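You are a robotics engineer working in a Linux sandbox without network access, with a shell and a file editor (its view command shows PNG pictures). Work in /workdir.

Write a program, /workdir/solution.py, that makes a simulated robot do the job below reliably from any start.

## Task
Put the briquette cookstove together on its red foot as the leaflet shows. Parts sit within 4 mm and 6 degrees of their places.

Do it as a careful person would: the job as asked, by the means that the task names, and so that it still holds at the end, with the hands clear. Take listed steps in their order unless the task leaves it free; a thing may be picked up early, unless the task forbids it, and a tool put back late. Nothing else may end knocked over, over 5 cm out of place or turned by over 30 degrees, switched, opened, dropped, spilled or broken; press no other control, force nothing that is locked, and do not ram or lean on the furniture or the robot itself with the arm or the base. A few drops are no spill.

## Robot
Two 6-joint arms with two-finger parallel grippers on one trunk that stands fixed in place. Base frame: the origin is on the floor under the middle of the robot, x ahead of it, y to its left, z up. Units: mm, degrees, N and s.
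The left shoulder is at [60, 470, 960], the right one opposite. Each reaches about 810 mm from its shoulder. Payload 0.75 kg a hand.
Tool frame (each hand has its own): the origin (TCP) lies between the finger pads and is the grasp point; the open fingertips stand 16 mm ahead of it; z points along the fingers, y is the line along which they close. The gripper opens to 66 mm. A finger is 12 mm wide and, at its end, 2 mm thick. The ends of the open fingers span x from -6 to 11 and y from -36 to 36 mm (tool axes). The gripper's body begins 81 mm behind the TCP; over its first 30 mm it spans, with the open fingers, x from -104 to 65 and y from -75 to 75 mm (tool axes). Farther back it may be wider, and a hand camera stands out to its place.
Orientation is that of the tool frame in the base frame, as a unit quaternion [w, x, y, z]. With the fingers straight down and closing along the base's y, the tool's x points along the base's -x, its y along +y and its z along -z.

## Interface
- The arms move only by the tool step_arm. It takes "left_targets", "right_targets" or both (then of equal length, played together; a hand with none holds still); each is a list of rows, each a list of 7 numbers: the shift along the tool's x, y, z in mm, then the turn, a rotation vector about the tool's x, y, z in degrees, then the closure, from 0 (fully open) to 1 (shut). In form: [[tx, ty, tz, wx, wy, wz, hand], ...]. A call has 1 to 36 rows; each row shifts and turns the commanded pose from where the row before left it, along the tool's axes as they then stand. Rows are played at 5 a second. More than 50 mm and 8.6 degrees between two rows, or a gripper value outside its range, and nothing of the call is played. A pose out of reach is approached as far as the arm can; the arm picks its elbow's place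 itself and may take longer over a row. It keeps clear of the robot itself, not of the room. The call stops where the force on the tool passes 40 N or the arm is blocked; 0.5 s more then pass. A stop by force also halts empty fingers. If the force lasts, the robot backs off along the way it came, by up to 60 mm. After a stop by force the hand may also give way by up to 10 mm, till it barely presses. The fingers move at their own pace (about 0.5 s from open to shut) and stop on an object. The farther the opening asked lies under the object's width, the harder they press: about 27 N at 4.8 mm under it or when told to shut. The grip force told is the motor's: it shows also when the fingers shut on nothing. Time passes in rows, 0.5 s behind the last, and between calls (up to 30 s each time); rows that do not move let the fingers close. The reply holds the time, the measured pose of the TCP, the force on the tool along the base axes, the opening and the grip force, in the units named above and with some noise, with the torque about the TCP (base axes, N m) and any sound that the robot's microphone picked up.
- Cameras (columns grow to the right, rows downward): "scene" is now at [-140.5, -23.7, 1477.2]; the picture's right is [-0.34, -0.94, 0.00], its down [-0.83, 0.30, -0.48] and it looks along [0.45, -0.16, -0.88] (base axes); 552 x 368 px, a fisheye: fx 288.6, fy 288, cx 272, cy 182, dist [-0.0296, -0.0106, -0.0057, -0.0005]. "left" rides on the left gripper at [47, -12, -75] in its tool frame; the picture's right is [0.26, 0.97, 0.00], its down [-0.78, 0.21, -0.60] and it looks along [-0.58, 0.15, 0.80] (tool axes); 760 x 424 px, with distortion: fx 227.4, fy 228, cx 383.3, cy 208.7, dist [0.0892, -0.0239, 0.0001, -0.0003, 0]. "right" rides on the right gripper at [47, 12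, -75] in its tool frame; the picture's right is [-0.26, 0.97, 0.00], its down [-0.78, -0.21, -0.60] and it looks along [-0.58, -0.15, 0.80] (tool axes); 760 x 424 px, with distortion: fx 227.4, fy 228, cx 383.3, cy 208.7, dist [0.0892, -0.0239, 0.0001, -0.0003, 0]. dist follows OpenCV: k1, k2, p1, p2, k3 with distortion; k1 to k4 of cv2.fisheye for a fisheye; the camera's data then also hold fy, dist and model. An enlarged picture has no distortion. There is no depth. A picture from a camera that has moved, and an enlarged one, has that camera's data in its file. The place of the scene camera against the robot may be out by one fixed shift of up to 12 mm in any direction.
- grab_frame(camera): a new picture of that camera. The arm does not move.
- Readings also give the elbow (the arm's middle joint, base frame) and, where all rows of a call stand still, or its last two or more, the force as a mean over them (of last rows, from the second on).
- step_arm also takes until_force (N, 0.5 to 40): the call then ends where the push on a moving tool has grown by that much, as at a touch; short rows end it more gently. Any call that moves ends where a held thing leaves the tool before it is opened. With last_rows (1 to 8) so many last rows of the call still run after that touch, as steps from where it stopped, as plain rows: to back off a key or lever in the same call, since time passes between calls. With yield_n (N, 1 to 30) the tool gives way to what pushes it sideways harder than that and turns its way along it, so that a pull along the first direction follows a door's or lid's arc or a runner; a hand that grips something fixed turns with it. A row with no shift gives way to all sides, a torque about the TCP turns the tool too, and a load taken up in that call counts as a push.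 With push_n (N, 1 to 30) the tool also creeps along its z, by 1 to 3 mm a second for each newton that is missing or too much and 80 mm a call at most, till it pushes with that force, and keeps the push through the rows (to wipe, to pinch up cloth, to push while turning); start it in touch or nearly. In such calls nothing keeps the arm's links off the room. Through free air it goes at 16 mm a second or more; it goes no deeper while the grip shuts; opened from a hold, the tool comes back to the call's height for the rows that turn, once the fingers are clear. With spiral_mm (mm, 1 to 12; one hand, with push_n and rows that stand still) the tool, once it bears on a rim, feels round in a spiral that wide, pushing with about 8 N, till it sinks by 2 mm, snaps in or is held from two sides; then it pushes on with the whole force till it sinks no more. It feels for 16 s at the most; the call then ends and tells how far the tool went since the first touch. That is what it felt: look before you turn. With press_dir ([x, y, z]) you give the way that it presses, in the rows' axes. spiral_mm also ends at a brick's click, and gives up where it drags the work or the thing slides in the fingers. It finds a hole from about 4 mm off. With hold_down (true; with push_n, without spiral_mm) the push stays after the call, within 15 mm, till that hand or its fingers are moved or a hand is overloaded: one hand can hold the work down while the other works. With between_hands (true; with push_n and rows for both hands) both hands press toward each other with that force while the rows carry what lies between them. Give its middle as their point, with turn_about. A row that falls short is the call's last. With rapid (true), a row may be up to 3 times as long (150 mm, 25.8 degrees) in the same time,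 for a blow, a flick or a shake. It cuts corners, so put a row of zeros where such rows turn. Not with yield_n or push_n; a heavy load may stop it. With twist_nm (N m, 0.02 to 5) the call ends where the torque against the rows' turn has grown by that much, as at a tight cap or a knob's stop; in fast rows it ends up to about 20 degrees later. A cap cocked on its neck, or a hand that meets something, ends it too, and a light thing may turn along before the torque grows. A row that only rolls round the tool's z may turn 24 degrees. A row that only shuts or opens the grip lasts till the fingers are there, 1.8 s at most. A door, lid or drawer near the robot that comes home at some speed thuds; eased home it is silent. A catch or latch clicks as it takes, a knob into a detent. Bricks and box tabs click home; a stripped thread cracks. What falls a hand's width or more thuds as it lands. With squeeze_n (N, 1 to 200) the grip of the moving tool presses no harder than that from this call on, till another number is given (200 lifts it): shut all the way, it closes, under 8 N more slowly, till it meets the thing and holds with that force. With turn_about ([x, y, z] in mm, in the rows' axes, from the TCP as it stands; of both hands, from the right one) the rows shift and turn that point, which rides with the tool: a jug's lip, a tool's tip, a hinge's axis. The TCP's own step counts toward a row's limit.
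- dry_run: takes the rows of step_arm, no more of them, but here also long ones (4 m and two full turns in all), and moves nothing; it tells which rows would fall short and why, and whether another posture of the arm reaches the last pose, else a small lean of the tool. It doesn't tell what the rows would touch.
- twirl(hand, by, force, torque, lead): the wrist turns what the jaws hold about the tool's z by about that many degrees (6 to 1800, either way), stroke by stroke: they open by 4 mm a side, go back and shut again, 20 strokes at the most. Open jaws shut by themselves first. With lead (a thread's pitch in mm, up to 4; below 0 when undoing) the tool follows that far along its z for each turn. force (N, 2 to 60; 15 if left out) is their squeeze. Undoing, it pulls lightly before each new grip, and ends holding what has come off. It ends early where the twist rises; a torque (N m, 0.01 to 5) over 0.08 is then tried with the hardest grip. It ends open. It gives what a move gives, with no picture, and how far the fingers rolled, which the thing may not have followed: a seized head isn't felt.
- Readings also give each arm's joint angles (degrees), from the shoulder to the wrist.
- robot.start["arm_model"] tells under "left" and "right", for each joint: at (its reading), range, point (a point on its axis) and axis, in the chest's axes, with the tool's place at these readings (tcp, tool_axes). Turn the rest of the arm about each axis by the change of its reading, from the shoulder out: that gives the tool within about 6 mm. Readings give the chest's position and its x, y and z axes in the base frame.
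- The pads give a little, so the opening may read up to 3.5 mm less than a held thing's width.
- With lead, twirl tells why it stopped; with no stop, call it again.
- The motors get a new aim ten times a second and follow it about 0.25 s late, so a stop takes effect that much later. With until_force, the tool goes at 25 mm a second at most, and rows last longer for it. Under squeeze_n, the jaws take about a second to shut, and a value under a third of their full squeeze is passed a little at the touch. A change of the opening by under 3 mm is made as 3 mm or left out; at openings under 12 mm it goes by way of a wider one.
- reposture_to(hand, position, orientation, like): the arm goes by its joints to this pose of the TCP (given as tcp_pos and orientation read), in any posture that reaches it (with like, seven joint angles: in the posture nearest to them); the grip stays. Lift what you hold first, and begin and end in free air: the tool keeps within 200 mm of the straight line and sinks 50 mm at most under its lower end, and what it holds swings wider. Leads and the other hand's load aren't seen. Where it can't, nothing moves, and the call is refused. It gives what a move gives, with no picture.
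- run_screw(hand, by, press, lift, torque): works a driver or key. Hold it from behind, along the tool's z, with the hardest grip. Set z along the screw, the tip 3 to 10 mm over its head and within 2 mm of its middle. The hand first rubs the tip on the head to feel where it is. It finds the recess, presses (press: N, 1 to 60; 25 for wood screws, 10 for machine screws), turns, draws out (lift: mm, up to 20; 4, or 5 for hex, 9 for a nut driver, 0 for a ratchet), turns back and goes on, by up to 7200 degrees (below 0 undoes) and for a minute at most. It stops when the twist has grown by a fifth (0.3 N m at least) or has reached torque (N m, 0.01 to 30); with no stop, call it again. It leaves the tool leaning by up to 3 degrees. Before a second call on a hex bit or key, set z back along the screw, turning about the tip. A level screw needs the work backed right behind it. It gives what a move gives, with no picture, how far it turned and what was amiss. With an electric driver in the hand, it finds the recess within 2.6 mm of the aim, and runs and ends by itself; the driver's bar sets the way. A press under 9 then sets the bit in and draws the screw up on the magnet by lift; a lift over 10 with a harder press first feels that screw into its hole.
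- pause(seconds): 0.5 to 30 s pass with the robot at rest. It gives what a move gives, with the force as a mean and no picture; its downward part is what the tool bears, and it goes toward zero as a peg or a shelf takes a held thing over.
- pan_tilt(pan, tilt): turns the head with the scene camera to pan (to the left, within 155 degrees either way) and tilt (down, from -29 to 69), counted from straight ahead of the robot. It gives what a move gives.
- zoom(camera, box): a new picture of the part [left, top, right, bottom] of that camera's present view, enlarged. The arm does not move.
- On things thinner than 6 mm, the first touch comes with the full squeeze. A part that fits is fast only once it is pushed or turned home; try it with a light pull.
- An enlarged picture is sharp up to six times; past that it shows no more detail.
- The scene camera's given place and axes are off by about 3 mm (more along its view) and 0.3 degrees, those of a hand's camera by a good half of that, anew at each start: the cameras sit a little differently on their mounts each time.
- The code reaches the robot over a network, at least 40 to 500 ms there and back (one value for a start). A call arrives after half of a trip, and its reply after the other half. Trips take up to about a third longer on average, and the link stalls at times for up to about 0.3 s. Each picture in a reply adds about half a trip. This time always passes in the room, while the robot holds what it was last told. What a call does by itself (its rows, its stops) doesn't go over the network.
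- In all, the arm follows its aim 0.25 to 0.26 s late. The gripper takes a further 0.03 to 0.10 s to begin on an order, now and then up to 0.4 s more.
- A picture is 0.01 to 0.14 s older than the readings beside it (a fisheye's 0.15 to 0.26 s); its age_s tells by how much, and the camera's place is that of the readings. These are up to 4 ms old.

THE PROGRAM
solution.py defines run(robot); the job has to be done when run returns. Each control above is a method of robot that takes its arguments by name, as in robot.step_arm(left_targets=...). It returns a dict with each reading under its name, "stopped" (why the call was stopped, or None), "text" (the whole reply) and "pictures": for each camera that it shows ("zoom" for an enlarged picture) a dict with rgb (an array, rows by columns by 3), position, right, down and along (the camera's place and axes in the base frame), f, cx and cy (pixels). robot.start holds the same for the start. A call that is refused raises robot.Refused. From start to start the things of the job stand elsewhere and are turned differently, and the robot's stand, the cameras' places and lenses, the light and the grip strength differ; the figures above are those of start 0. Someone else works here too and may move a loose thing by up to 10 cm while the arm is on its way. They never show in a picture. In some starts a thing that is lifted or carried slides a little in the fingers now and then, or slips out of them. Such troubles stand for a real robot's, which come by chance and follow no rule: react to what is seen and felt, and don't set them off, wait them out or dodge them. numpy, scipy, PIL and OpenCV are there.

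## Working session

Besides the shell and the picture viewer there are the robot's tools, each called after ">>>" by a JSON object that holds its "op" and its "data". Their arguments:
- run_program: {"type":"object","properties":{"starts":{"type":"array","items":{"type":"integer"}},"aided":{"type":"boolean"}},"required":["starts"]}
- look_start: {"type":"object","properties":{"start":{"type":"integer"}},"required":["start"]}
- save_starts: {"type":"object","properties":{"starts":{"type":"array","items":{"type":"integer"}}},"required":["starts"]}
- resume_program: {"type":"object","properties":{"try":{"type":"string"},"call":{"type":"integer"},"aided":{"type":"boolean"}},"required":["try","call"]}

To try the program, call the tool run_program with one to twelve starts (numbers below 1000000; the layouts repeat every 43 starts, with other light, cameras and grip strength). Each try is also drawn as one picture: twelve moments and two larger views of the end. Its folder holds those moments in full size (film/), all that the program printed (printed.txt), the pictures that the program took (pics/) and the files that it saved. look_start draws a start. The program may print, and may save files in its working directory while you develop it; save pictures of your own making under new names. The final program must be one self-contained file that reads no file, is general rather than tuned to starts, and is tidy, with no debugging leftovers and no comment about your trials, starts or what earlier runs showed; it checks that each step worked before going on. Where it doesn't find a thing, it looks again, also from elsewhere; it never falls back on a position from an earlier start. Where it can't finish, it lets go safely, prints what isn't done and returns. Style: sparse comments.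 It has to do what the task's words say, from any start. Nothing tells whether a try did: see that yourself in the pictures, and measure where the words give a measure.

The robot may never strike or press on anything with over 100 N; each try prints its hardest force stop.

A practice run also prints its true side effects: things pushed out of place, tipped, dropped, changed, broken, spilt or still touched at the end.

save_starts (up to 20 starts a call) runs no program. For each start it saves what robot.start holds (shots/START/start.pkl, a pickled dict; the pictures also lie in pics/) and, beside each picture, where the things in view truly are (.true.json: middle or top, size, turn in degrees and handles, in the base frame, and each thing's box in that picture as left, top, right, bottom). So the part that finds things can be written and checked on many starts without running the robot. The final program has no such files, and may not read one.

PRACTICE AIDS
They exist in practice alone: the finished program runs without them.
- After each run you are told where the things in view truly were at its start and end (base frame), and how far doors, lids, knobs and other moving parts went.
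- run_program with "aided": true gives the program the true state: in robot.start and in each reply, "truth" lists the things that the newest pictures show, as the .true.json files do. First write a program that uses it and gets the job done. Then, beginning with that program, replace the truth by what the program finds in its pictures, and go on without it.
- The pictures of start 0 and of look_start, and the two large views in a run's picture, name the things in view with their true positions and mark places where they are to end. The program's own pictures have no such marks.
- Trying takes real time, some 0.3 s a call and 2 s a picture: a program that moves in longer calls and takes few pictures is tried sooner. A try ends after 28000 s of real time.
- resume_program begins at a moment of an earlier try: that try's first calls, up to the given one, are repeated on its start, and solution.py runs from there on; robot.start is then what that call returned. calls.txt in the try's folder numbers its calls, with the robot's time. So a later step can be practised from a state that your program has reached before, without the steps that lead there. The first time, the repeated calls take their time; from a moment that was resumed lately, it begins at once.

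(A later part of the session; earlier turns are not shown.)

```bash
cd /workdir && ls && wc -l src/*.py dev/hook.py && cat mk.sh && cat src/g_job.py
```

```text
bak
dev
lay.py
mk.sh
pics
runs
shots
solution.py
src
src_old
start0
   96 src/a_geom.py
  195 src/b_shapes.py
  324 src/c_vision.py
   46 src/d_table.py
  195 src/e_arm.py
  281 src/f_bench.py
  448 src/g_job.py
   70 dev/hook.py
 1655 total
#!/bin/bash
cd /workdir; cat src/[a-y]_*.py > solution.py
[ "$1" = final ] || cat dev/hook.py $@ >> solution.py
python -c "import ast;ast.parse(open('/workdir/solution.py').read())"


# ---------------------------------------------------------------- handling the parts

# A grip: how far off the part's axis, the width gripped, the opening to come with, the heights that the pads span,
# the headings worth trying, and how much less it is liked than the part's best.
Grip = namedtuple('Grip', 'radius width opening top low headings dislike')
GRIPS = dict(
    cup=[Grip(0, 58, 66, 22, 7, [0], 0), Grip(27.6, 2.8, 22, 22, 7, [0], 2)],
    pillar=[Grip(0, 12, 32, 51, 30, [0], 0)],
    grate=[Grip(42.2, 8.3, 26, 17, 7.5, range(0, 120, 15), 0)],
    liner=[Grip(33, 8, 24, 72, 52, [0], 0), Grip(33, 8, 25, 72, 61, [0], 3)],
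    jacket=[Grip(48.5, 3, 20, 100, 77, [0], 0), Grip(48.5, 3, 20, 100, 85, [0], 2)],
    ring=[Grip(0, 44, 62, 31, 18, (0, 60), 0), Grip(20, 4, 18, 31, 17, (75, 90, 105), 3)],
    rest=[Grip(0, 6, 24, 39.7, 24, [0], 0), Grip(0, 42, 58, 39.7, 28, [90], 1)])
SOCKET_GRIP = Grip(0, 22, 44, 32, 18, range(0, 360, 15), 0)
# Of each part: how far above its seat it meets the rim, how far above it is carried in, and the turn that leaves it the same.
Kind = namedtuple('Kind', 'entry carry period')
KINDS = dict(cup=Kind(3.6, 35, 15), pillar=Kind(17.3, 48, 15), grate=Kind(12, 42, 120), liner=Kind(13.6, 44, 15),
             jacket=Kind(13.3, 92, 15), ring=Kind(7.6, 38, 120), rest=Kind(13, 38, 180))
Plan = namedtuple('Plan', 'cost arm part grip G')


def grip_pose(grip, heading, side, tilt):
    T = tool(polar(grip.radius, heading + 90 * side, (grip.top + grip.low) / 2), heading, tilt)
    ahead = ((grip.top - grip.low) / 2 - 5 * np.sin(np.radians(tilt))) / np.cos(np.radians(tilt))
    return T @ pose(p=(-1.7, 0, ahead - 16))


def upright(T):
    return flat(*T[:3, 3], yaw_of(T))


def ghost(part, T):
    return Node(part.name, T, None, part.shape)


class Fitter(Bench):
    # ------------------------------------------------------------ choosing grips

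    def turns(self, arm, part, G, W, lift):
        """The part's alike turns at W, from the easiest on the arm."""
        turns = [flat(0, 0, 0, a) for a in range(0, 360, KINDS[part.name].period)]
        return sorted(((max(arm.strain(shifted(W @ S @ G, UP * z)) for z in (0, lift)), S) for S in turns), key=lambda t: t[0])

    def crowding(self, arm, poses, opening, obstacles):
        """A cost for how near the hand comes to things, infinite if it touches them."""
        bodies = [body for T in poses for body in arm.bodies(T, opening)]
        gap, height = clearance(bodies, obstacles + [self.leaflet], False), clearance(bodies, [])
        return max(8 - gap, 0) / 3 if min(gap, height) > 0 else np.inf

    def best_turn(self, arm, part, grip, G, W, turns):
        others, best = [p for p in self.parts if p is not part], (np.inf, None)
        for strain, S in turns:
            if strain >= best[0]:
                break
            cost = strain + self.crowding(arm, [shifted(W @ S @ G, UP * z) for z in (0, 14, 28)], grip.opening, others)
            best = (cost, S) if cost < best[0] else best
        return best

    def turn_held(self, arm, seat, carry):
        G = inv(arm.held.T)
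        return self.best_turn(arm, arm.held, arm.grip, G, seat, self.turns(arm, arm.held, G, seat, carry))

    def plan(self, parts, seat, carry):
        """The arm, the part and the hand's pose on it that best suit both where the part stands and the seat."""
        options = []
        for arm, part in product(self.arms, parts):
            ends = (part.world(), 55), (seat, carry)
            if max(norm((W[:3, 3] - arm.shoulder)[:2]) for W, _ in ends) > 790:
                continue
            for grip in GRIPS[part.name]:
                for heading, side, tilt in product(grip.headings, (1, -1) if grip.radius else (1,), range(0, 55, 9)):
                    G = grip_pose(grip, heading, side, tilt)
                    if clearance(arm.bodies_at(arm.q, Node('hand', G), grip.opening)[:3], [ghost(part, np.eye(4))], False) > 0:
                        turns = [self.turns(arm, part, G, *end) for end in ends]
                        cost = grip.dislike + (tilt / (20 if grip.radius else 35)) ** 2
                        options.append((cost + turns[0][0][0] + turns[1][0][0], Plan(cost, arm, part, grip, G), turns))
        best = Plan(np.inf, None, None, None, None)
        for least, (cost, arm, part, grip, G), turns in sorted(options, key=lambda o: o[0]):
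            if least >= best.cost:
                break
            here, S = self.best_turn(arm, part, grip, G, part.world(), turns[0])
            if cost + here < best.cost:
                cost += here + self.best_turn(arm, part, grip, G, seat, turns[1])[0]
                best = Plan(cost, arm, part, grip, S @ G) if cost < best.cost else best
        return best

    # ------------------------------------------------------------ taking hold and letting go

    def take_hold(self, arm, part, grip, G):
        """Brings the open fingers round the part, looking at it on the way, and shuts them."""
        base = part.parent if part.parent and part.parent.name in RACKS else part
        over = part.shape.height - grip.low + 10
        arm.asked = OPEN
        if base.parent is None:
            self.belief.loosen(base, (3, 3, 0, 0, 0, 1))
        self.travel(arm, shifted(part.world() @ G, UP * (over + 22)))
        self.look([arm.camera], [part], self.extent(self.group(base), 25))
        arm.grip, arm.asked = grip, grip.opening
        arm.descend(shifted(part.world() @ G, UP * over), 2.5, stride=16)
        self.look([arm.camera], [part], self.extent(self.group(base), 15))
        arm.descend(part.world() @ G, 1.5)
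        note('at grip', arm.miss(part.world() @ G))
        arm.fingers(0)
        if not arm.is_gripping():
            raise Trouble('the fingers did not close on the %s' % part.name)

    def pick(self, plan):
        _, arm, part, grip, G = plan
        note('plan', arm.name, part.name, plan.cost, 'width', grip.width, 'low', grip.low, 'tilt', 180 - lean_of(G))
        self.take_hold(arm, part, grip, G)
        slid = unscrew(inv(part.world() @ G) @ arm.hand.T) * (1, 0, 1, 0, 1, 0)
        self.belief.reset(part, inv(G @ screw(slid)), arm.hand, (0,) * 6)
        self.belief.loosen(part, (1.5, 1, 1.5, 2.5, 2.5, 2), arm.hand.T)
        arm.held = part
        arm.straight(shifted(arm.hand.T, UP * 40))
        self.look([arm.camera], [part], self.extent([part], 15))
        note('held', unscrew(part.T @ G), arm.opening)

    def let_go(self, arm):
        """Opens the fingers without a jerk and draws them up clear."""
        arm.relax()
        arm.fingers(arm.grip.opening)
        rise, arm.grip, arm.held = arm.grip.top - arm.grip.low + 28, None, None
        arm.straight(shifted(arm.hand.T, UP * rise))

    def press_home(self, arm, part, aim, height, patience):
        """Lowers the held part in short steps, each from where it has got to, till it is down or goes no further."""
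        arm.free_lag, stalls = arm.lag, 0
        while height() > 0.8 and stalls < patience():
            before = height()
            arm.ease(aim(max(before - 3.5, -1.5)), part.T[:3, 3])
            stalls = stalls + 1 if before - height() < 0.6 else 0
            note('   down', arm.miss(aim(0), part.T[:3, 3]), arm.force)

    # ------------------------------------------------------------ putting a part on its seat

    def insert(self, arm, support, offset):
        """Lines the held part up over its seat, seen from two sides, and lowers it in."""
        part, kind, seat = arm.held, KINDS[arm.held.name], upright(support.world() @ offset)
        point = part.T[:3, 3]

        def aim(height):
            return shifted(upright(support.world() @ offset), UP * height) @ inv(part.T)

        def error():
            return arm.miss(aim(0), part.T[:3, 3])

        def watch():
            self.belief.loosen(part, (0.3, 0.1, 0.3, 0.4, 0.4, 0.3), arm.hand.T)
            self.look(cameras, [part, support], np.vstack([self.extent([part], 12), apply(seat, base * 1.3) - UP * 10]))
            note('align', error())

        base = part.shape.points[part.shape.points[:, 2] < 30]
        ghosts = arm.bodies(aim(kind.entry + 6)) + arm.bodies(aim(kind.carry))
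        cameras = [arm.camera, self.watch(self.other(arm), apply(shifted(seat, UP * kind.entry), base), ghosts,
                                          apply(aim(kind.entry), arm.mount[:3, 3]))]
        self.travel(arm, aim(kind.carry))
        watch()
        arm.descend(aim(kind.carry - 10), 3, point)
        for _ in range(4):
            arm.descend(aim(kind.entry + 11), 2, point)
            watch()
            arm.descend(aim(kind.entry + 3.5), 1.1, point, 4)
            watch()
            if norm(error()[:2]) > 1.4:
                arm.descend(aim(kind.entry + 3), 1.1, point, 4)
            self.press_home(arm, part, aim, lambda: error()[2], lambda: 2 if error()[2] > kind.entry - 2 else 4)
            self.belief.loosen(part, (1.5, 0.3, 1.5, 2, 2.5, 1), arm.hand.T)
            watch()
            if error()[2] < max(kind.entry - 5, 2):
                return cameras
            arm.relax()
            arm.straight(aim(kind.entry + 18))
        raise Trouble('the %s does not go into its place' % part.name)

    def check_seat(self, part, support, offset, cameras):
        """Looks whether the part that was let go has settled on its seat."""
        where = inv(support.world()) @ part.world()
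        views, fits = [self.snap(camera, self.extent([part], 25)) for camera in cameras], []
        for T in (offset @ flat(0, 0, 0, yaw_of(inv(offset) @ where)), where):
            self.belief.reset(part, T, support, (1.2, 1.2, 2, 2, 2, 2))
            fits.append(self.fit(views, [part]))
            fits[-1].undo()
        fit = max(fits, key=lambda f: f.merit).redo()
        if not self.confirms(fit, part):
            fit.undo()
            self.lose(part)
            raise Trouble('the %s is not seen on its seat' % part.name)
        fit.keep()
        off = inv(offset) @ part.T
        note('released', unscrew(off), np.array([100 * f.merit for f in fits]))
        twist = abs(wrap(yaw_of(off), KINDS[part.name].period)) if KINDS[part.name].period > 15 else 0
        if norm(off[:3, 3]) > 3 or max(lean_of(off), twist) > 4:
            raise Trouble('the %s does not sit right' % part.name)

    # ------------------------------------------------------------ putting a part aside

    def free_spots(self, part, avoid=()):
        """Bare places on the table within easy reach of the nearest arm, from the best."""
        shoulder = min((arm.shoulder for arm in self.arms), key=lambda s: norm(s - part.world()[:3, 3]))
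        others, spots = [p for p in self.parts if p is not part], []
        for x, y in product(np.arange(self.map.edge + 75, 720, 30), range(-630, 631, 30)):
            T, reach = flat(x, y, TABLE), norm(shoulder[:2] - (x, y))
            if 300 < reach < 640 and self.map.is_bare((x, y), part.shape.radius):
                gap = min(clearance([ghost(part, T)], others, False), clearance([ghost(part, T)], avoid, False) - 30)
                if gap > 15:
                    spots.append((max(reach - 520, 0) / 50 - gap / 20 + norm(T[:3, 3] - part.world()[:3, 3]) / 300, T))
        return [T for _, T in sorted(spots, key=lambda s: s[0])]

    def put_down(self, arm, spots=None):
        part = arm.held
        for spot in spots or self.free_spots(part):
            turn = self.turn_held(arm, spot, 30)[1]
            if turn is not None:
                break
        else:
            raise Trouble('there is no room to put the %s down' % part.name)

        def aim(height):
            return shifted(spot @ turn, UP * height) @ inv(part.T)

        self.travel(arm, aim(30))
        self.belief.loosen(part, (0.5, 0.1, 0.5, 0.5, 1, 0.5), arm.hand.T)
        self.look([arm.camera], [part], self.extent([part], 60))
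        arm.descend(aim(6), 3, part.T[:3, 3])
        self.press_home(arm, part, lambda h: aim(h - 1.5), lambda: arm.miss(aim(-1.5), part.T[:3, 3])[2], lambda: 2)
        self.belief.reset(part, flat(*part.world()[:2, 3], TABLE, yaw_of(part.world())), None, (3, 3, 0, 0, 0, 3))
        self.let_go(arm)
        self.look([arm.camera], [part], self.extent([part], 25))

    def put_aside(self, part, avoid=()):
        for spot in self.free_spots(part, avoid)[:30:3]:
            plan = self.plan([part], spot, 30)
            if plan.arm:
                self.pick(plan)
                return self.put_down(plan.arm, [spot] + self.free_spots(part, avoid))
        raise Trouble('no grip on the %s serves' % part.name)


# ---------------------------------------------------------------- the job

# In the leaflet's order: what each part rests on, and how far from its axis and how high.
SEATS = dict(cup=('foot', 0, 14), pillar=('foot', SOCKET_RADIUS, 14.7), grate=('foot', 0, 66.7), liner=('grate', 0, 4.4),
             jacket=('grate', 0, 4.7), ring=('jacket', 0, 92.4), rest=('ring', SLOT_RADIUS, 13))
GYRATION = 53.0


def towed(T, socket, site, length):
    """The foot's pose after it is pulled that far towards the site by one socket, behind which it swings in."""
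    for _ in range(int(np.ceil(length / 10))):
        way, lever = 10 * unit(np.r_[site - T[:2, 3], 0]), T[:3, :3] @ socket
        T = flat(*(T[:3, 3] + way), yaw_of(T) + np.degrees(np.cross(lever, way)[2] / GYRATION ** 2))
    return T


class Job(Fitter):
    def __init__(self, robot):
        super().__init__(robot)
        self.foot, self.sited, self.seated = self.things['foot'], False, {}

    def serving(self, rack):
        return min(self.arms, key=lambda arm: norm(arm.shoulder - self.things[rack].T[:3, 3]))

    # ------------------------------------------------------------ the foot has to stand where both arms can work

    def sweep(self, site):
        here = self.foot.T[:2, 3]
        return [ghost(self.foot, flat(*p, TABLE)) for p in np.linspace(here, site, int(norm(site - here) / 40) + 2)[1:]]

    def in_the_way(self, site):
        sweep = self.sweep(site)
        return [p for p in self.parts if p.parent is None and p is not self.foot
                and clearance(self.group(p), sweep, False) < (12 if p.name in RACKS else 22)]

    def choose_site(self):
        def awkwardness(site):
            reaches = [norm(self.serving(rack).shoulder[:2] - site) for rack in RACKS]
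            return (np.maximum(np.subtract(reaches, (605, 575)) / 25, 0) ** 2).sum()

        here = self.foot.T[:2, 3]
        sites = [np.array(p) for p in product(np.arange(self.map.edge + 85, 600, 10), range(-200, 200, 10))]
        best = (awkwardness(here) - 2, here)
        for cost, site in sorted(((awkwardness(s) + norm(s - here) / 150, s) for s in sites), key=lambda c: c[0]):
            if cost >= best[0]:
                break
            blocking = self.in_the_way(site)
            if cost + len(blocking) < best[0] and not any(p.name in RACKS for p in blocking):
                best = (cost + len(blocking), site)
        return best[1]

    def plan_tow(self, site):
        """The arm, the socket and the hand's pose on the foot for a pull towards the site."""
        grip, others, options = SOCKET_GRIP, [p for p in self.parts if p is not self.foot], []
        length, way = min(norm(site - self.foot.T[:2, 3]), 70), unit(site - self.foot.T[:2, 3])
        for a in THIRDS:
            socket = polar(SOCKET_RADIUS, a)
            path = [towed(self.foot.T, socket, site, length * k / 2) for k in range(3)]
            swing = abs(wrap(yaw_of(path[-1]) - yaw_of(path[0]))) / 25 + 3 * (apply(path[0], socket)[:2] @ way < path[0][:2, 3] @ way)
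            for arm, heading, tilt in product(self.arms, grip.headings, range(0, 46, 9)):
                G = shifted(grip_pose(grip, heading, 1, tilt), socket)
                strain = max(arm.strain(shifted(T @ G, UP * z)) for T in path for z in (0, 45))
                options.append((strain + swing + ((tilt - 20) / 25) ** 2 - 1.5 * abs((path[1] @ G)[:2, 1] @ way), arm, socket, G, path))
        best = (np.inf,)
        for cost, arm, socket, G, path in sorted(options, key=lambda o: o[0]):
            if cost >= best[0]:
                break
            if clearance(arm.bodies_at(arm.q, Node('hand', G), grip.opening)[:3], [ghost(self.foot, np.eye(4))], False) > 0:
                cost += self.crowding(arm, [T @ G for T in path], grip.opening, others)
                best = (cost, arm, socket, G) if cost < best[0] else best
        if best[0] == np.inf:
            raise Trouble('no hand gets hold of the foot')
        note('tow', best[0], best[1].name, best[2], 'tilt', 180 - lean_of(best[3]))
        return best[1:]

    def tow(self, site):
        """Slides the foot towards the site for as long as one grip serves."""
        foot = self.foot
        arm, socket, G = self.plan_tow(site)
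        self.take_hold(arm, foot, SOCKET_GRIP, G)
        arm.free_lag = arm.lag
        for _ in range(30):
            goal = towed(foot.T, socket, site, 10)
            if norm(site - foot.T[:2, 3]) < 8 or arm.strain(goal @ G) > 6 or self.room(arm, arm.reach(goal @ G), [
                    p for p in self.obstacles(arm) if p is not foot]) < 0:
                break
            inside = apply(inv(arm.hand.T) @ foot.T, socket + 25 * UP)
            arm.straight(goal @ G, 6)
            moved = apply(arm.hand.T, inside) - apply(foot.T, socket + 25 * UP)
            share = np.clip(moved[:2] @ unit(site - foot.T[:2, 3]) / 10, 0, 2)
            T = flat(0, 0, 0, yaw_of(foot.T) + share * wrap(yaw_of(goal) - yaw_of(foot.T)))
            foot.T = shifted(T, apply(foot.T, socket) + moved * (1, 1, 0) - apply(T, socket))
            self.belief.loosen(foot, (1.5, 1.5, 0, 0, 0, 3), foot.T @ pose(p=socket))
            self.look([arm.camera, self.scene], [foot], self.extent([foot], 15))
            off = apply(inv(foot.T @ G) @ arm.hand.T, (0, 0, 8)) - (0, 0, 8)
            note('   towed', foot.T[:2, 3], yaw_of(foot.T), off, arm.opening, arm.force, arm.lag)
            if norm(off) > 8 or not arm.is_gripping():
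                break
        self.let_go(arm)
        self.belief.loosen(foot, (2, 2, 0, 0, 0, 2))
        self.look([arm.camera, self.scene], [foot], self.extent([foot], 15))

    def set_foot(self):
        site = self.choose_site()
        note('site', site, 'from', self.foot.T[:2, 3], 'edge', self.map.edge)
        for _ in range(10):
            self.sited = norm(site - self.foot.T[:2, 3]) < 14
            if self.sited:
                return
            for part in self.in_the_way(site):
                if part.name in RACKS:
                    raise Trouble('the %s is in the way of the foot' % part.name)
                self.put_aside(part, self.sweep(site))
            self.review()
            self.tow(site)
        raise Trouble('the foot does not come within reach')

    # ------------------------------------------------------------ the steps of the leaflet

    def free_seats(self, name):
        """The places still to be filled, as poses on their support, from the farthest."""
        on, radius, height = SEATS[name]
        turn = flat(0, 0, 0, yaw_of(self.foot.T) - yaw_of(self.things[on].world()))
        seats = [turn @ pose(rot_z(a), polar(radius, a, height)) for a in (THIRDS if radius else (0,))]
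        taken = [T[:3, 3] for part, T in self.seated.items() if part.name == name]
        shoulder = self.serving('block' if name == 'pillar' else 'holder').shoulder
        return sorted((T for T in seats if all(norm(T[:3, 3] - p) > 20 for p in taken)),
                      key=lambda T: -norm((self.things[on].world() @ T)[:3, 3] - shoulder))

    def choose_part(self, name):
        """Strays go first. A seat that no grip on a racked part serves is filled from a neighbouring seat."""
        support, spare = self.things[SEATS[name][0]], [part for part in self.stock[name] if part not in self.seated]
        spare = [part for part in spare if not part.parent or part.parent.name not in RACKS] or spare
        options = []
        for rank, offset in enumerate(self.free_seats(name)):
            for extra, parts in ((0, spare), (12, [part for part in self.stock[name] if part in self.seated])):
                if all(cost > extra + 5 * rank for cost, _ in options):
                    plan = self.plan(parts, upright(support.world() @ offset), KINDS[name].carry)
                    options.append((plan.cost + extra + 5 * rank, plan))
        plan = min(options, key=lambda o: o[0])[1]
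        return plan if plan.arm else plan._replace(part=spare[0])

    def fit_part(self, name):
        support = self.things[SEATS[name][0]]
        if not any(arm.held for arm in self.arms):
            self.review()
            plan = self.choose_part(name)
            if plan.arm is None:
                return self.put_aside(plan.part, [self.foot])
            self.seated.pop(plan.part, None)
            self.pick(plan)
        arm = next(arm for arm in self.arms if arm.held)
        part, options = arm.held, []
        for rank, offset in enumerate(self.free_seats(name)):
            cost, turn = self.turn_held(arm, upright(support.world() @ offset), KINDS[name].carry)
            options.append((cost + 5 * rank, offset, turn))
        _, offset, turn = min(options, key=lambda o: o[0])
        if turn is None:
            return self.put_down(arm)
        cameras = self.insert(arm, support, offset @ turn)
        self.belief.attach(part, support)
        self.let_go(arm)
        self.check_seat(part, support, offset @ turn, cameras)
        self.seated[part] = offset @ turn

    def recover(self):
        """Frees a hand that holds nothing loose, notes a part that has left the hand, and looks the table over."""
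        for arm in self.arms:
            if arm.grip:
                arm.relax()
                if arm.held and not arm.is_gripping():
                    self.belief.attach(arm.held, None)
                    self.lose(arm.held)
                    arm.held = None
                if not arm.held:
                    self.let_go(arm)
        self.survey()

    def is_done(self, name):
        return self.sited if name == 'foot' else not self.free_seats(name)

    def persist(self, name):
        """Works at one step till it is done, recovering from what goes wrong."""
        trouble = None
        for _ in range(12):
            try:
                if trouble or self.missing:
                    self.recover()
                trouble = None
                for arm in self.arms:
                    if arm.held and arm.held.name != name:
                        self.put_down(arm)
                self.set_foot() if name == 'foot' else self.fit_part(name)
                if self.is_done(name):
                    return
            except Trouble as error:
                note('TROUBLE', error)
                trouble = error
        raise trouble or Trouble('no grip on the %s serves' % name)


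def run(robot):
    job = Job(robot)
    for name in ['foot', *SEATS]:
        job.persist(name)
    for arm in job.arms:
        job.park(arm)
```

```bash
cd /workdir && cat src/f_bench.py
```

```text
# ---------------------------------------------------------------- the workbench: seeing and travelling

# Of each loose thing: the radius and height of its blot in the table map, and the turn after which it looks the same.
LOOSE = dict(foot=(78, 12, 120), grate=(52, 10, 120), ring=(54, 14, 120), block=(42, 20, 180), holder=(42, 12, 180),
             liner=(42, 36, 0), jacket=(56, 50, 0), cup=(30, 11, 0))
RACKS = dict(block=('pillar', 6), holder=('rest', 10))
SEEN = 0.55


def clearance(movers, obstacles, table=True):
    """The least gap between two sets of bodies, beyond their margins."""
    gap = 80.0
    placed = [(o, o.world()) for o in obstacles]
    centres = np.array([apply(W, o.shape.centre) for o, W in placed]).reshape(-1, 3)
    radii = np.array([o.shape.radius + o.margin for o in obstacles])
    for body in movers:
        W = body.world()
        P = apply(W, body.shape.points)
        if table:
            gap = min(gap, P[:, 2].min() - TABLE - body.margin)
        for i in np.flatnonzero(norm(centres - apply(W, body.shape.centre)) - radii - body.shape.radius - body.margin < gap):
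            near = P[norm(P - centres[i]) < radii[i] + gap + body.margin]
            if len(near):
                other, frame = placed[i]
                gap = min(gap, other.shape.distance(apply(inv(frame), near)).min() - body.margin - other.margin)
    return gap


class Bench:
    def __init__(self, robot):
        self.robot, self.belief, self.shapes = robot, Belief(), make_shapes()
        self.left, self.right = self.arms = [Arm(robot, self.belief, side) for side in (1, -1)]
        self.lenses = dict(robot.start['pictures'])
        self.things = {name: self.add(name) for name in LOOSE}
        self.stock = {name: [thing] for name, thing in self.things.items()}
        for rack, (name, z) in RACKS.items():
            self.stock[name] = [self.add(name, flat(0, k * RACK_PITCH, z), self.things[rack], (0.5, 0.5, 0, 1.2, 1.2, 1.5))
                                for k in (-1, 0, 1)]
        self.parts, self.missing = [], list(self.things.values())
        self.leaflet = Node('leaflet', flat(900, 0, TABLE), None, Shape(BARE).box((250, 900), 0, 290))
        self.scene = None

    def other(self, arm):
        return self.arms[arm is self.left]

    def add(self, name, T=np.eye(4), parent=None, spread=(0,) * 6):
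        return self.belief.add(Node(name, T, parent, self.shapes[name]), spread)

    def group(self, node):
        return [p for p in self.parts if p.rides_on(node)]

    def solids(self):
        return self.parts + self.left.bodies() + self.right.bodies()

    # ------------------------------------------------------------ pictures

    def snap(self, camera, points=None):
        """A new picture, enlarged round the points if there are any."""
        if points is None:
            pic = self.robot.grab_frame(camera=camera.name)['pictures'][camera.name]
        else:
            lens = View(self.lenses[camera.name], camera)
            uv = np.clip(lens.project(points), 0, lens.size - 1)
            frame = np.array([1.0, 1.0]) if camera is self.scene else lens.size / lens.size[1]
            half = frame * np.clip((np.ptp(uv, axis=0) / 2 / frame).max() + 6, 36, lens.size[1] / 2 - 2)
            middle = np.clip((uv.min(0) + uv.max(0)) / 2, half, lens.size - 1 - half)
            box = [int(v) for v in (*(middle - half), *(middle + half))]
            pic = self.robot.zoom(camera=camera.name, box=box)['pictures']['zoom']
        for arm in self.arms:
            if camera is arm.camera:
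                arm.follow(camera_pose(pic) @ inv(arm.mount))
        return View(pic, camera)

    def extent(self, bodies, margin=0.0):
        P = np.vstack([apply(b.world(), b.shape.corners) for b in bodies])
        return np.vstack([P + margin * s * e for e in np.eye(3) for s in (1, -1)])

    def doubt(self, body, camera):
        spread = self.belief.spread(body, camera)
        return norm(spread[:3]) + np.radians(norm(spread[3:])) * body.shape.radius

    def fit(self, views, focus):
        """The better of a fit from the present belief and one after a wide search."""
        doubt = max(self.doubt(body, view.camera) for view in views for body in focus)
        fits = []
        for wide in (False, True):
            fit = Fit(self.belief, views, self.parts, self.solids())
            (fit.search().refine((4,)) if wide else fit).refine((2.5, 1.5, 1))
            fit.merit = (min(fit.support(body)[0] for body in focus) + fit.support()[0]) / 2
            fits.append(fit)
            fit.undo()
            if fit.merit > 0.85 and doubt < 8:
                break
        return max(fits, key=lambda f: f.merit).redo()

    def confirms(self, fit, body):
        share, count = fit.support(body)
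        return share > SEEN and count >= 10

    def refutes(self, fit, body):
        share, count = fit.support(body)
        return share < 0.45 and count >= 20

    def look(self, cameras, focus, points):
        """Fits all that the cameras see round the points. The bodies in focus have to be where they are believed to be."""
        loose = [part for part in self.parts if part.parent is None]
        for part in loose:
            self.belief.loosen(part, (0.15, 0.15, 0, 0, 0, 0.1))
        views = [self.snap(c, None if max(self.doubt(b, c) for b in focus) > 14 else points) for c in cameras]
        for again in (False, True):
            fit = self.fit(views, focus)
            missed = [body for body in focus if not self.confirms(fit, body)]
            if not missed and (again or fit.merit > 0.8):
                fit.keep()
                if any(self.refutes(fit, part) for part in loose):
                    self.review()
                return
            fit.undo()
            if again:
                raise Trouble('the %s is not seen where it should be' % missed[0].name)
            for arm in self.arms:
                if arm.camera in cameras:
                    self.belief.loosen(arm.hand, (3, 3, 3, 1, 1, 1))
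                if arm.held in focus:
                    self.belief.loosen(arm.held, (4, 1, 4, 3, 8, 3), arm.hand.T)

    # ------------------------------------------------------------ the survey

    def overview(self, test):
        """Enlarged views of the whole table, and the loose things for which the test of their fit holds."""
        views = [self.snap(self.scene, [(x, y + dy, TABLE) for x in (330, 760) for dy in (-250, 250)]) for y in (380, 0, -380)]
        fit = Fit(self.belief, views, self.parts, self.solids()).refine((1.5,))
        picked = [part for part in self.parts if part.parent is None and test(fit, part)]
        fit.undo()
        return views, picked

    def review(self):
        for thing in self.overview(self.refutes)[1]:
            raise Trouble('the %s has been moved' % thing.name)

    def survey(self):
        """With the arms out of the way, finds every loose thing that is not where it was last seen."""
        for arm in self.arms:
            self.park(arm)
        if self.scene is None:
            self.robot.pan_tilt(pan=0, tilt=48)
            self.robot.pause(seconds=0.5)
            self.lenses['scene'] = self.robot.grab_frame(camera='scene')['pictures']['scene']
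            self.scene = self.belief.add(Node('scene', camera_pose(self.lenses['scene'])), (6, 6, 6, 0.3, 0.3, 0.3))
        self.map = TableMap(self.snap(self.scene))
        views, moved = self.overview(lambda fit, part: not self.confirms(fit, part))
        for thing in moved:
            self.lose(thing)
        self.missing = [thing for thing in self.missing if not self.find(thing, views)]
        for thing in self.missing:
            raise Trouble('the %s is not to be found' % thing.name)

    def lose(self, thing):
        self.parts = [part for part in self.parts if not part.rides_on(thing)]
        self.missing.append(thing)

    def find(self, thing, views):
        radius, height, period = LOOSE[thing.name]
        group = [n for n in self.belief.items if isinstance(n, Node) and n.shape and n.rides_on(thing)]
        solids, guesses = self.solids() + group, []
        for spot in self.map.spots(thing.shape.material, radius, height, 8):
            if any(p.parent is None and norm(p.T[:2, 3] - spot) < 40 for p in self.parts):
                continue
            view = min(views, key=lambda v: norm(v.project(np.r_[spot, TABLE]) - v.size / 2))
            for yaw in range(0, period or 1, 30):
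                self.belief.reset(thing, flat(*spot, TABLE, yaw), None, (22, 22, 0, 0, 0, 10 if period else 0))
                fit = Fit(self.belief, [view], group, solids).search(1200).refine((5, 2.5, 1.5))
                share, count = fit.support()
                guesses.append((share * min(count / 60, 1), thing.T))
                fit.undo()
            if max(share for share, _ in guesses) > 0.75:
                break
        for _, T in sorted(guesses, key=lambda g: -g[0])[:3]:
            self.belief.reset(thing, T, None, (4, 4, 0, 0, 0, 3 if period else 0))
            view = self.snap(self.scene, self.extent(group, 15))
            if period == 120:
                fit = Fit(self.belief, [view], group, solids).refine((4, 2))
                T = thing.T
                fit.undo()
                thing.T = max((T @ flat(0, 0, 0, yaw) for yaw in range(-60, 60, 3)), key=lambda T: self.detail(view, thing, T))
            fit = Fit(self.belief, [view], group, solids).refine()
            if self.confirms(fit, thing):
                fit.keep()
                self.parts += group
                return True
            fit.undo()
        return False

    def detail(self, view, body, T):
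        """How much of a body's edges, inner ones too, the view shows if it stands at T."""
        body = Node(body.name, T, None, body.shape)
        trace = Trace(view, body, self.solids() + [body])
        trace.match(1.5)
        return (trace.strength * (np.abs(trace.offset) < 1.5)).mean()

    # ------------------------------------------------------------ travelling

    def obstacles(self, arm):
        return [p for p in self.parts if not p.rides_on(arm.hand)] + [self.leaflet] + self.other(arm).bodies()

    def room(self, arm, q, obstacles):
        hand = Node('hand', arm.model(q))
        load = [Node(p.name, p.T, hand, p.shape) for p in self.group(arm.hand)]
        return clearance(arm.bodies_at(q, hand, max(arm.opening, arm.asked)) + load, obstacles)

    def raised(self, arm, T, height):
        """Joints for T lifted to that height, drawn in and stood upright as far as the reach needs."""
        T = shifted(T, UP * max(height - T[2, 3], 0))
        inward = unit((arm.shoulder - T[:3, 3]) * (1, 1, 0))
        for pull in range(0, 300, 15):
            for upright in (0, 10, 20):
                q = arm.joints_for(shifted(T @ pose(rot_y(upright)), pull * inward))
                if q is not None:
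                    return q
        return arm.q

    def travel(self, arm, T):
        """Goes to T by the lowest way that keeps well clear of everything."""
        goal = arm.reach(T)
        if self.room(arm, goal, self.other(arm).bodies()) < min(15, self.room(arm, goal, [])):
            self.park(self.other(arm))
        obstacles = self.obstacles(arm)
        wanted = 18 + 1.5 * norm(self.belief.spread(arm.hand, self.scene)[:3]) if self.scene else 18
        ends = [(arm.model(q)[:3, 3], self.room(arm, q, obstacles)) for q in (arm.q, goal)]
        ways = []
        for height in min(arm.hand.T[2, 3], T[2, 3]) + np.array([0, 30, 60, 90, 120, 160, 200, 250, 300]):
            way = [arm.q, self.raised(arm, arm.hand.T, height), self.raised(arm, T, height), goal]
            shortfall = 0
            for a, b in zip(way, way[1:]):
                for q in np.linspace(a, b, int(np.abs(b - a).max() / 2.5) + 2)[1:]:
                    p = arm.model(q)[:3, 3]
                    needed = min(wanted, *(gap + 0.2 * norm((p - end)[:2]) - 2 for end, gap in ends))
                    shortfall = max(shortfall, needed - self.room(arm, q, obstacles))
            ways.append((shortfall, way))
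            if shortfall <= 0:
                break
        shortfall, way = min(ways, key=lambda w: w[0])
        if shortfall > 10:
            raise Trouble('no clear way for the %s hand' % arm.name)
        arm.play([b for a, b in zip(way, way[1:]) if np.abs(b - a).max() > 0.3] or [goal])
        arm.free_lag = arm.lag

    def park(self, arm):
        T = tool((280, 590 * arm.side, 1030), 28 * arm.side, 0)
        if norm(arm.miss(T)) > 30:
            self.travel(arm, T)

    def watch(self, arm, target, ghosts, eye):
        """Posts the idle hand where its camera sees the target points past the ghosts, from another side than eye."""
        middle = target.mean(0)
        solids = [p for p in self.parts if not p.rides_on(self.other(arm).hand)] + ghosts
        posts = []
        for turn, distance, elevation, sight in product(range(-60, 61, 15), (220, 270, 330), (20, 30, 42), (42, 54)):
            heading = bearing(middle - arm.shoulder) + turn
            camera = middle + distance * polar(-np.cos(np.radians(elevation)), heading, np.sin(np.radians(elevation)))
            T = tool(camera, heading, 90 - elevation - sight) @ pose(p=-arm.mount[:3, 3])
            cost = 0.5 * arm.strain(T) + distance / 200 + elevation / 40 + 1.5 * (unit(camera - middle) @ unit(eye - middle)) ** 2
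            posts.append((cost + 0.5 * min(norm(arm.miss(T)) / 60, 1), T, camera))
        best = (np.inf, None)
        for cost, T, camera in sorted(posts, key=lambda p: p[0]):
            if cost >= best[0]:
                break
            hidden = first_hit(solids, camera, unit(target - camera), -0.5)[0] < norm(target - camera) - 25
            cost += 4 * hidden.mean()
            if cost < best[0] and clearance(arm.bodies(T, OPEN), solids + [self.leaflet]) > 28:
                best = (cost, T)
        if best[1] is None:
            self.park(arm)
            return self.scene
        if norm(arm.miss(best[1])) > 20:
            self.travel(arm, best[1])
        if arm.asked < OPEN:
            arm.fingers(OPEN)
        return arm.camera
```

```bash
cd /workdir && cat src/e_arm.py
```

```text
# ---------------------------------------------------------------- the arms

class Trouble(Exception):
    """A step that did not work out."""


UPPER, FORE, WRIST, BEND = 305.9, 300.0, 199.8, 11.23
LOWEST, HIGHEST = np.array([-170, -100, 24, -165, 14, -168]), np.array([170, 68, 170, 165, 120, 168])
PLAY = np.array([0.13, 1.2, 0.24, 0.1, 0.08, 0.1])
OPEN = 66.0


def tool(p, heading, tilt):
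    """Fingers down, closing level, and leant by tilt so that they point towards the heading."""
    return pose(rot_z(heading) @ rot_y(180 - tilt), p)


class Arm:
    """One arm. Its joint offsets and the shift of its base are learnt from what its camera sees."""

    def __init__(self, robot, belief, side):
        start = robot.start
        self.robot, self.belief, self.side, self.name = robot, belief, side, 'left' if side > 0 else 'right'
        self.shoulder = np.add(start['chest position'], (60, 470 * side, 0))
        self.error = np.zeros(9)
        belief.add(self, (1.3, 0.5, 0.5, 3.5, 2.5, 2, 7, 5, 2))
        self.commanded = self.pose_in(start)
        self.q = self.inverse(self.commanded)
        self.hand = belief.add(Node('hand', self.commanded), (0.6, 0.6, 0.6, 0.2, 0.2, 0.2))
        G = belief.twist(self.hand, self.hand.T)
        G[:, self.at] = self.sensitivity(self.q)
        belief.replace(self.hand, G)
        self.mount = inv(self.commanded) @ camera_pose(start['pictures'][self.name])
        self.camera = belief.add(Node(self.name, self.mount, self.hand), (1.3, 1.3, 1.8, 0.25, 0.25, 0.25))
        self.shapes = make_finger(1), make_finger(-1), make_palm(side), make_link(FORE, 38), make_link(UPPER, 38)
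        self.lag, self.heading = np.array([0, -0.7, 0.2, 0, -0.2, 0]), np.zeros(6)
        self.free_lag = self.lag
        self.opening = self.asked = start[self.name + '_opening']
        self.held = self.grip = None

    def nudge(self, d):
        self.error = self.error + d

    def pose_in(self, reply):
        w, x, y, z = reply[self.name + '_orientation']
        return pose(Rotation.from_quat([x, y, z, w]).as_matrix(), reply[self.name + '_tcp_pos'])

    def frames(self, q):
        upper = pose(rot_z(q[0]) @ rot_y(q[1] + BEND), self.shoulder)
        fore = pose(rot_z(q[0]) @ rot_y(q[1] + q[2]), apply(upper, UPPER * UP))
        R = fore[:3, :3] @ rot_z(q[3]) @ rot_y(q[4]) @ rot_z(q[5])
        return pose(R, apply(fore, FORE * UP) + WRIST * R[:, 2]), fore, upper

    def inverse(self, T):
        d = T[:3, 3] - WRIST * T[:3, 2] - self.shoulder
        span = norm(d)
        if not 20 < span < UPPER + FORE:
            return None
        rise = np.degrees(np.arctan2(norm(d[:2]), d[2]))
        upper = rise - np.degrees(np.arccos((UPPER ** 2 + span ** 2 - FORE ** 2) / (2 * UPPER * span)))
        fore = rise + np.degrees(np.arccos((FORE ** 2 + span ** 2 - UPPER ** 2) / (2 * FORE * span)))
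        M = (rot_z(bearing(d)) @ rot_y(fore)).T @ T[:3, :3]
        return np.array([bearing(d), upper - BEND, fore - upper + BEND, bearing(M[:, 2]), lean_of(M), bearing((-M[2, 0], M[2, 1]))])

    def model(self, q):
        return shifted(self.frames(q + self.error[:6])[0], self.error[6:])

    def sensitivity(self, q):
        back = inv(self.model(q))
        turns = [unscrew(back @ self.model(q + 0.1 * e)) * 10 for e in np.eye(6)]
        return np.c_[np.transpose(turns), np.vstack([back[:3, :3], np.zeros((3, 3))])]

    def joints_for(self, T):
        """The joint readings at which the hand is truly at T, or None."""
        residual = inv(self.model(self.q)) @ self.hand.T
        q = self.inverse(shifted(T @ inv(residual), -self.error[6:]))
        if q is not None:
            q = q - self.error[:6]
            if ((q > LOWEST) & (q < HIGHEST)).all():
                return q

    def strain(self, T):
        """How awkward the posture for T is: little when easy, infinite when out of reach."""
        q = self.joints_for(T)
        if q is None:
            return np.inf
        over = np.maximum([(52 - q[2]) / 14, (38 - q[4]) / 12, (abs(q[3]) - 50) / 40, (abs(q[5]) - 110) / 30, (q[2] - 150) / 10], 0)
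        return (over ** 2).sum() + (q[5] / 200) ** 2

    def bodies(self, T=None, opening=None):
        """The arm's own solids, as it is or as it would be at T."""
        q = self.q if T is None else self.joints_for(T)
        return self.bodies_at(q, self.hand if T is None else Node('hand', T), self.opening if opening is None else opening)

    def bodies_at(self, q, hand, opening):
        _, fore, upper = self.frames(q)
        fingers = [Node('finger', flat(0, s * opening / 2, 0), hand, shape, 2.0) for s, shape in zip((1, -1), self.shapes)]
        return fingers + [Node('palm', parent=hand, shape=self.shapes[2], margin=8.0),
                          Node('link', fore, None, self.shapes[3], 12.0), Node('link', upper, None, self.shapes[4], 12.0)]

    def follow(self, reading):
        """Carries the hand's estimated pose over to a new reading."""
        q = self.inverse(reading)
        if q is None:
            raise Trouble('the %s arm is at full stretch' % self.name)
        old, new = self.model(self.q), self.model(q)
        step = unscrew(inv(old) @ new)
        way = norm(step[:3]) + 3 * norm(step[3:])
        kept = np.exp(-way / 200)
        G = kept * self.belief.twist(self.hand, self.hand.T)
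        G[:, self.at] = self.sensitivity(q) - kept * self.sensitivity(self.q)
        self.belief.replace(self.hand, G)
        self.belief.loosen(self.hand, np.repeat([0.8, 0.25], 3) * np.sqrt(1 - kept ** 2 + 0.03 * min(way, 2)))
        self.hand.T, self.q = new @ screw(kept * unscrew(inv(old) @ self.hand.T)), q

    def take(self, reply):
        self.follow(self.pose_in(reply))
        self.opening = reply[self.name + '_opening']
        self.force = np.array(reply[self.name + '_wrist_force'])

    def send(self, rows):
        closure = 1 - self.asked / OPEN
        for i in range(0, len(rows), 36):
            batch = [[*map(float, row), closure] for row in rows[i:i + 36]]
            reply = self.robot.step_arm(**{self.name + '_targets': batch})
            self.take(reply)
            if reply['stopped']:
                self.commanded = self.pose_in(reply)
                raise Trouble('the %s arm was %s' % (self.name, reply['stopped']))

    def rows_to(self, T):
        step = unscrew(inv(self.commanded) @ T)
        n = int(max(norm(step[:3]) / 48, norm(step[3:]) / 8.4)) + 1
        self.commanded = T
        return [np.r_[rotvec(np.radians(step[3:]) * i / n).T @ step[:3], step[3:]] / n for i in range(n)]

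    def play(self, way, pace=30.0):
        """Moves through the joint readings of way, pace mm a row, leading each joint by its play and its learnt lag."""
        rows, q = [], self.q
        for goal in way:
            length = norm(self.model(goal)[:3, 3] - self.model(q)[:3, 3])
            n = int(max(length, 7 * np.abs(goal - q).max()) / pace) + 1
            self.heading = np.clip(self.heading + (goal - q) / 0.06, -1, 1)
            for point in np.linspace(q, goal, n + 1)[1:]:
                rows += self.rows_to(self.frames(point + self.lag + PLAY * self.heading)[0])
            q = goal
        self.send(rows + [np.zeros(6)])
        self.lag = self.lag + 0.7 * np.clip(q - self.q, -1.5, 1.5)

    def reach(self, T):
        q = self.joints_for(T)
        if q is None:
            raise Trouble('a place is out of the %s arm\'s reach' % self.name)
        return q

    def straight(self, T, pace=12.0):
        start = self.hand.T
        step = unscrew(inv(start) @ T)
        n = int(norm(step[:3]) / 15) + 1
        self.play([self.reach(start @ screw(step * (i + 1) / n)) for i in range(n)], pace)

    def ease(self, T, point=(0, 0, 0)):
        """A short step that brings a point of the hand to its place, sparing the shoulder a reversal through its play."""
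        goal = self.reach(T)
        back = self.q[1] - goal[1]
        if 0 < back < 0.6:
            J = adjoint(inv(pose(T[:3, :3].T, point))) @ self.sensitivity(goal)[:, :6] * np.c_[[3, 3, 0.5, 1.5, 1.5, 1.5]]
            goal = goal + back * np.insert(np.linalg.lstsq(np.delete(J, 1, 1), -J[:, 1], rcond=None)[0], 1, 1)
        self.play([goal], 8.0)

    def miss(self, T, point=(0, 0, 0)):
        return apply(self.hand.T, point) - apply(T, point)

    def descend(self, T, tolerance, point=(0, 0, 0), stride=12.0):
        """Comes down to T in ever shorter steps, then corrects until the point is within tolerance."""
        for _ in range(int(self.miss(T, point)[2] / stride) + 5):
            height = self.miss(T, point)[2]
            self.ease(shifted(T, UP * (max(height - stride, height / 3) if height > 6 else 0)), point)
            if norm(self.miss(T, point) * (1, 1, 0.5)) < tolerance:
                return

    def relax(self):
        """Takes off whatever push the hand bears on things with."""
        self.heading, self.lag = np.zeros(6), self.free_lag
        self.play([self.q])
        self.lag = self.free_lag

    def fingers(self, opening):
        self.asked = min(opening, OPEN)
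        self.send([np.zeros(6)] * 3)

    def is_gripping(self):
        return max(self.grip.width - 4.5, 1.0) < self.opening < self.grip.width + 4
```

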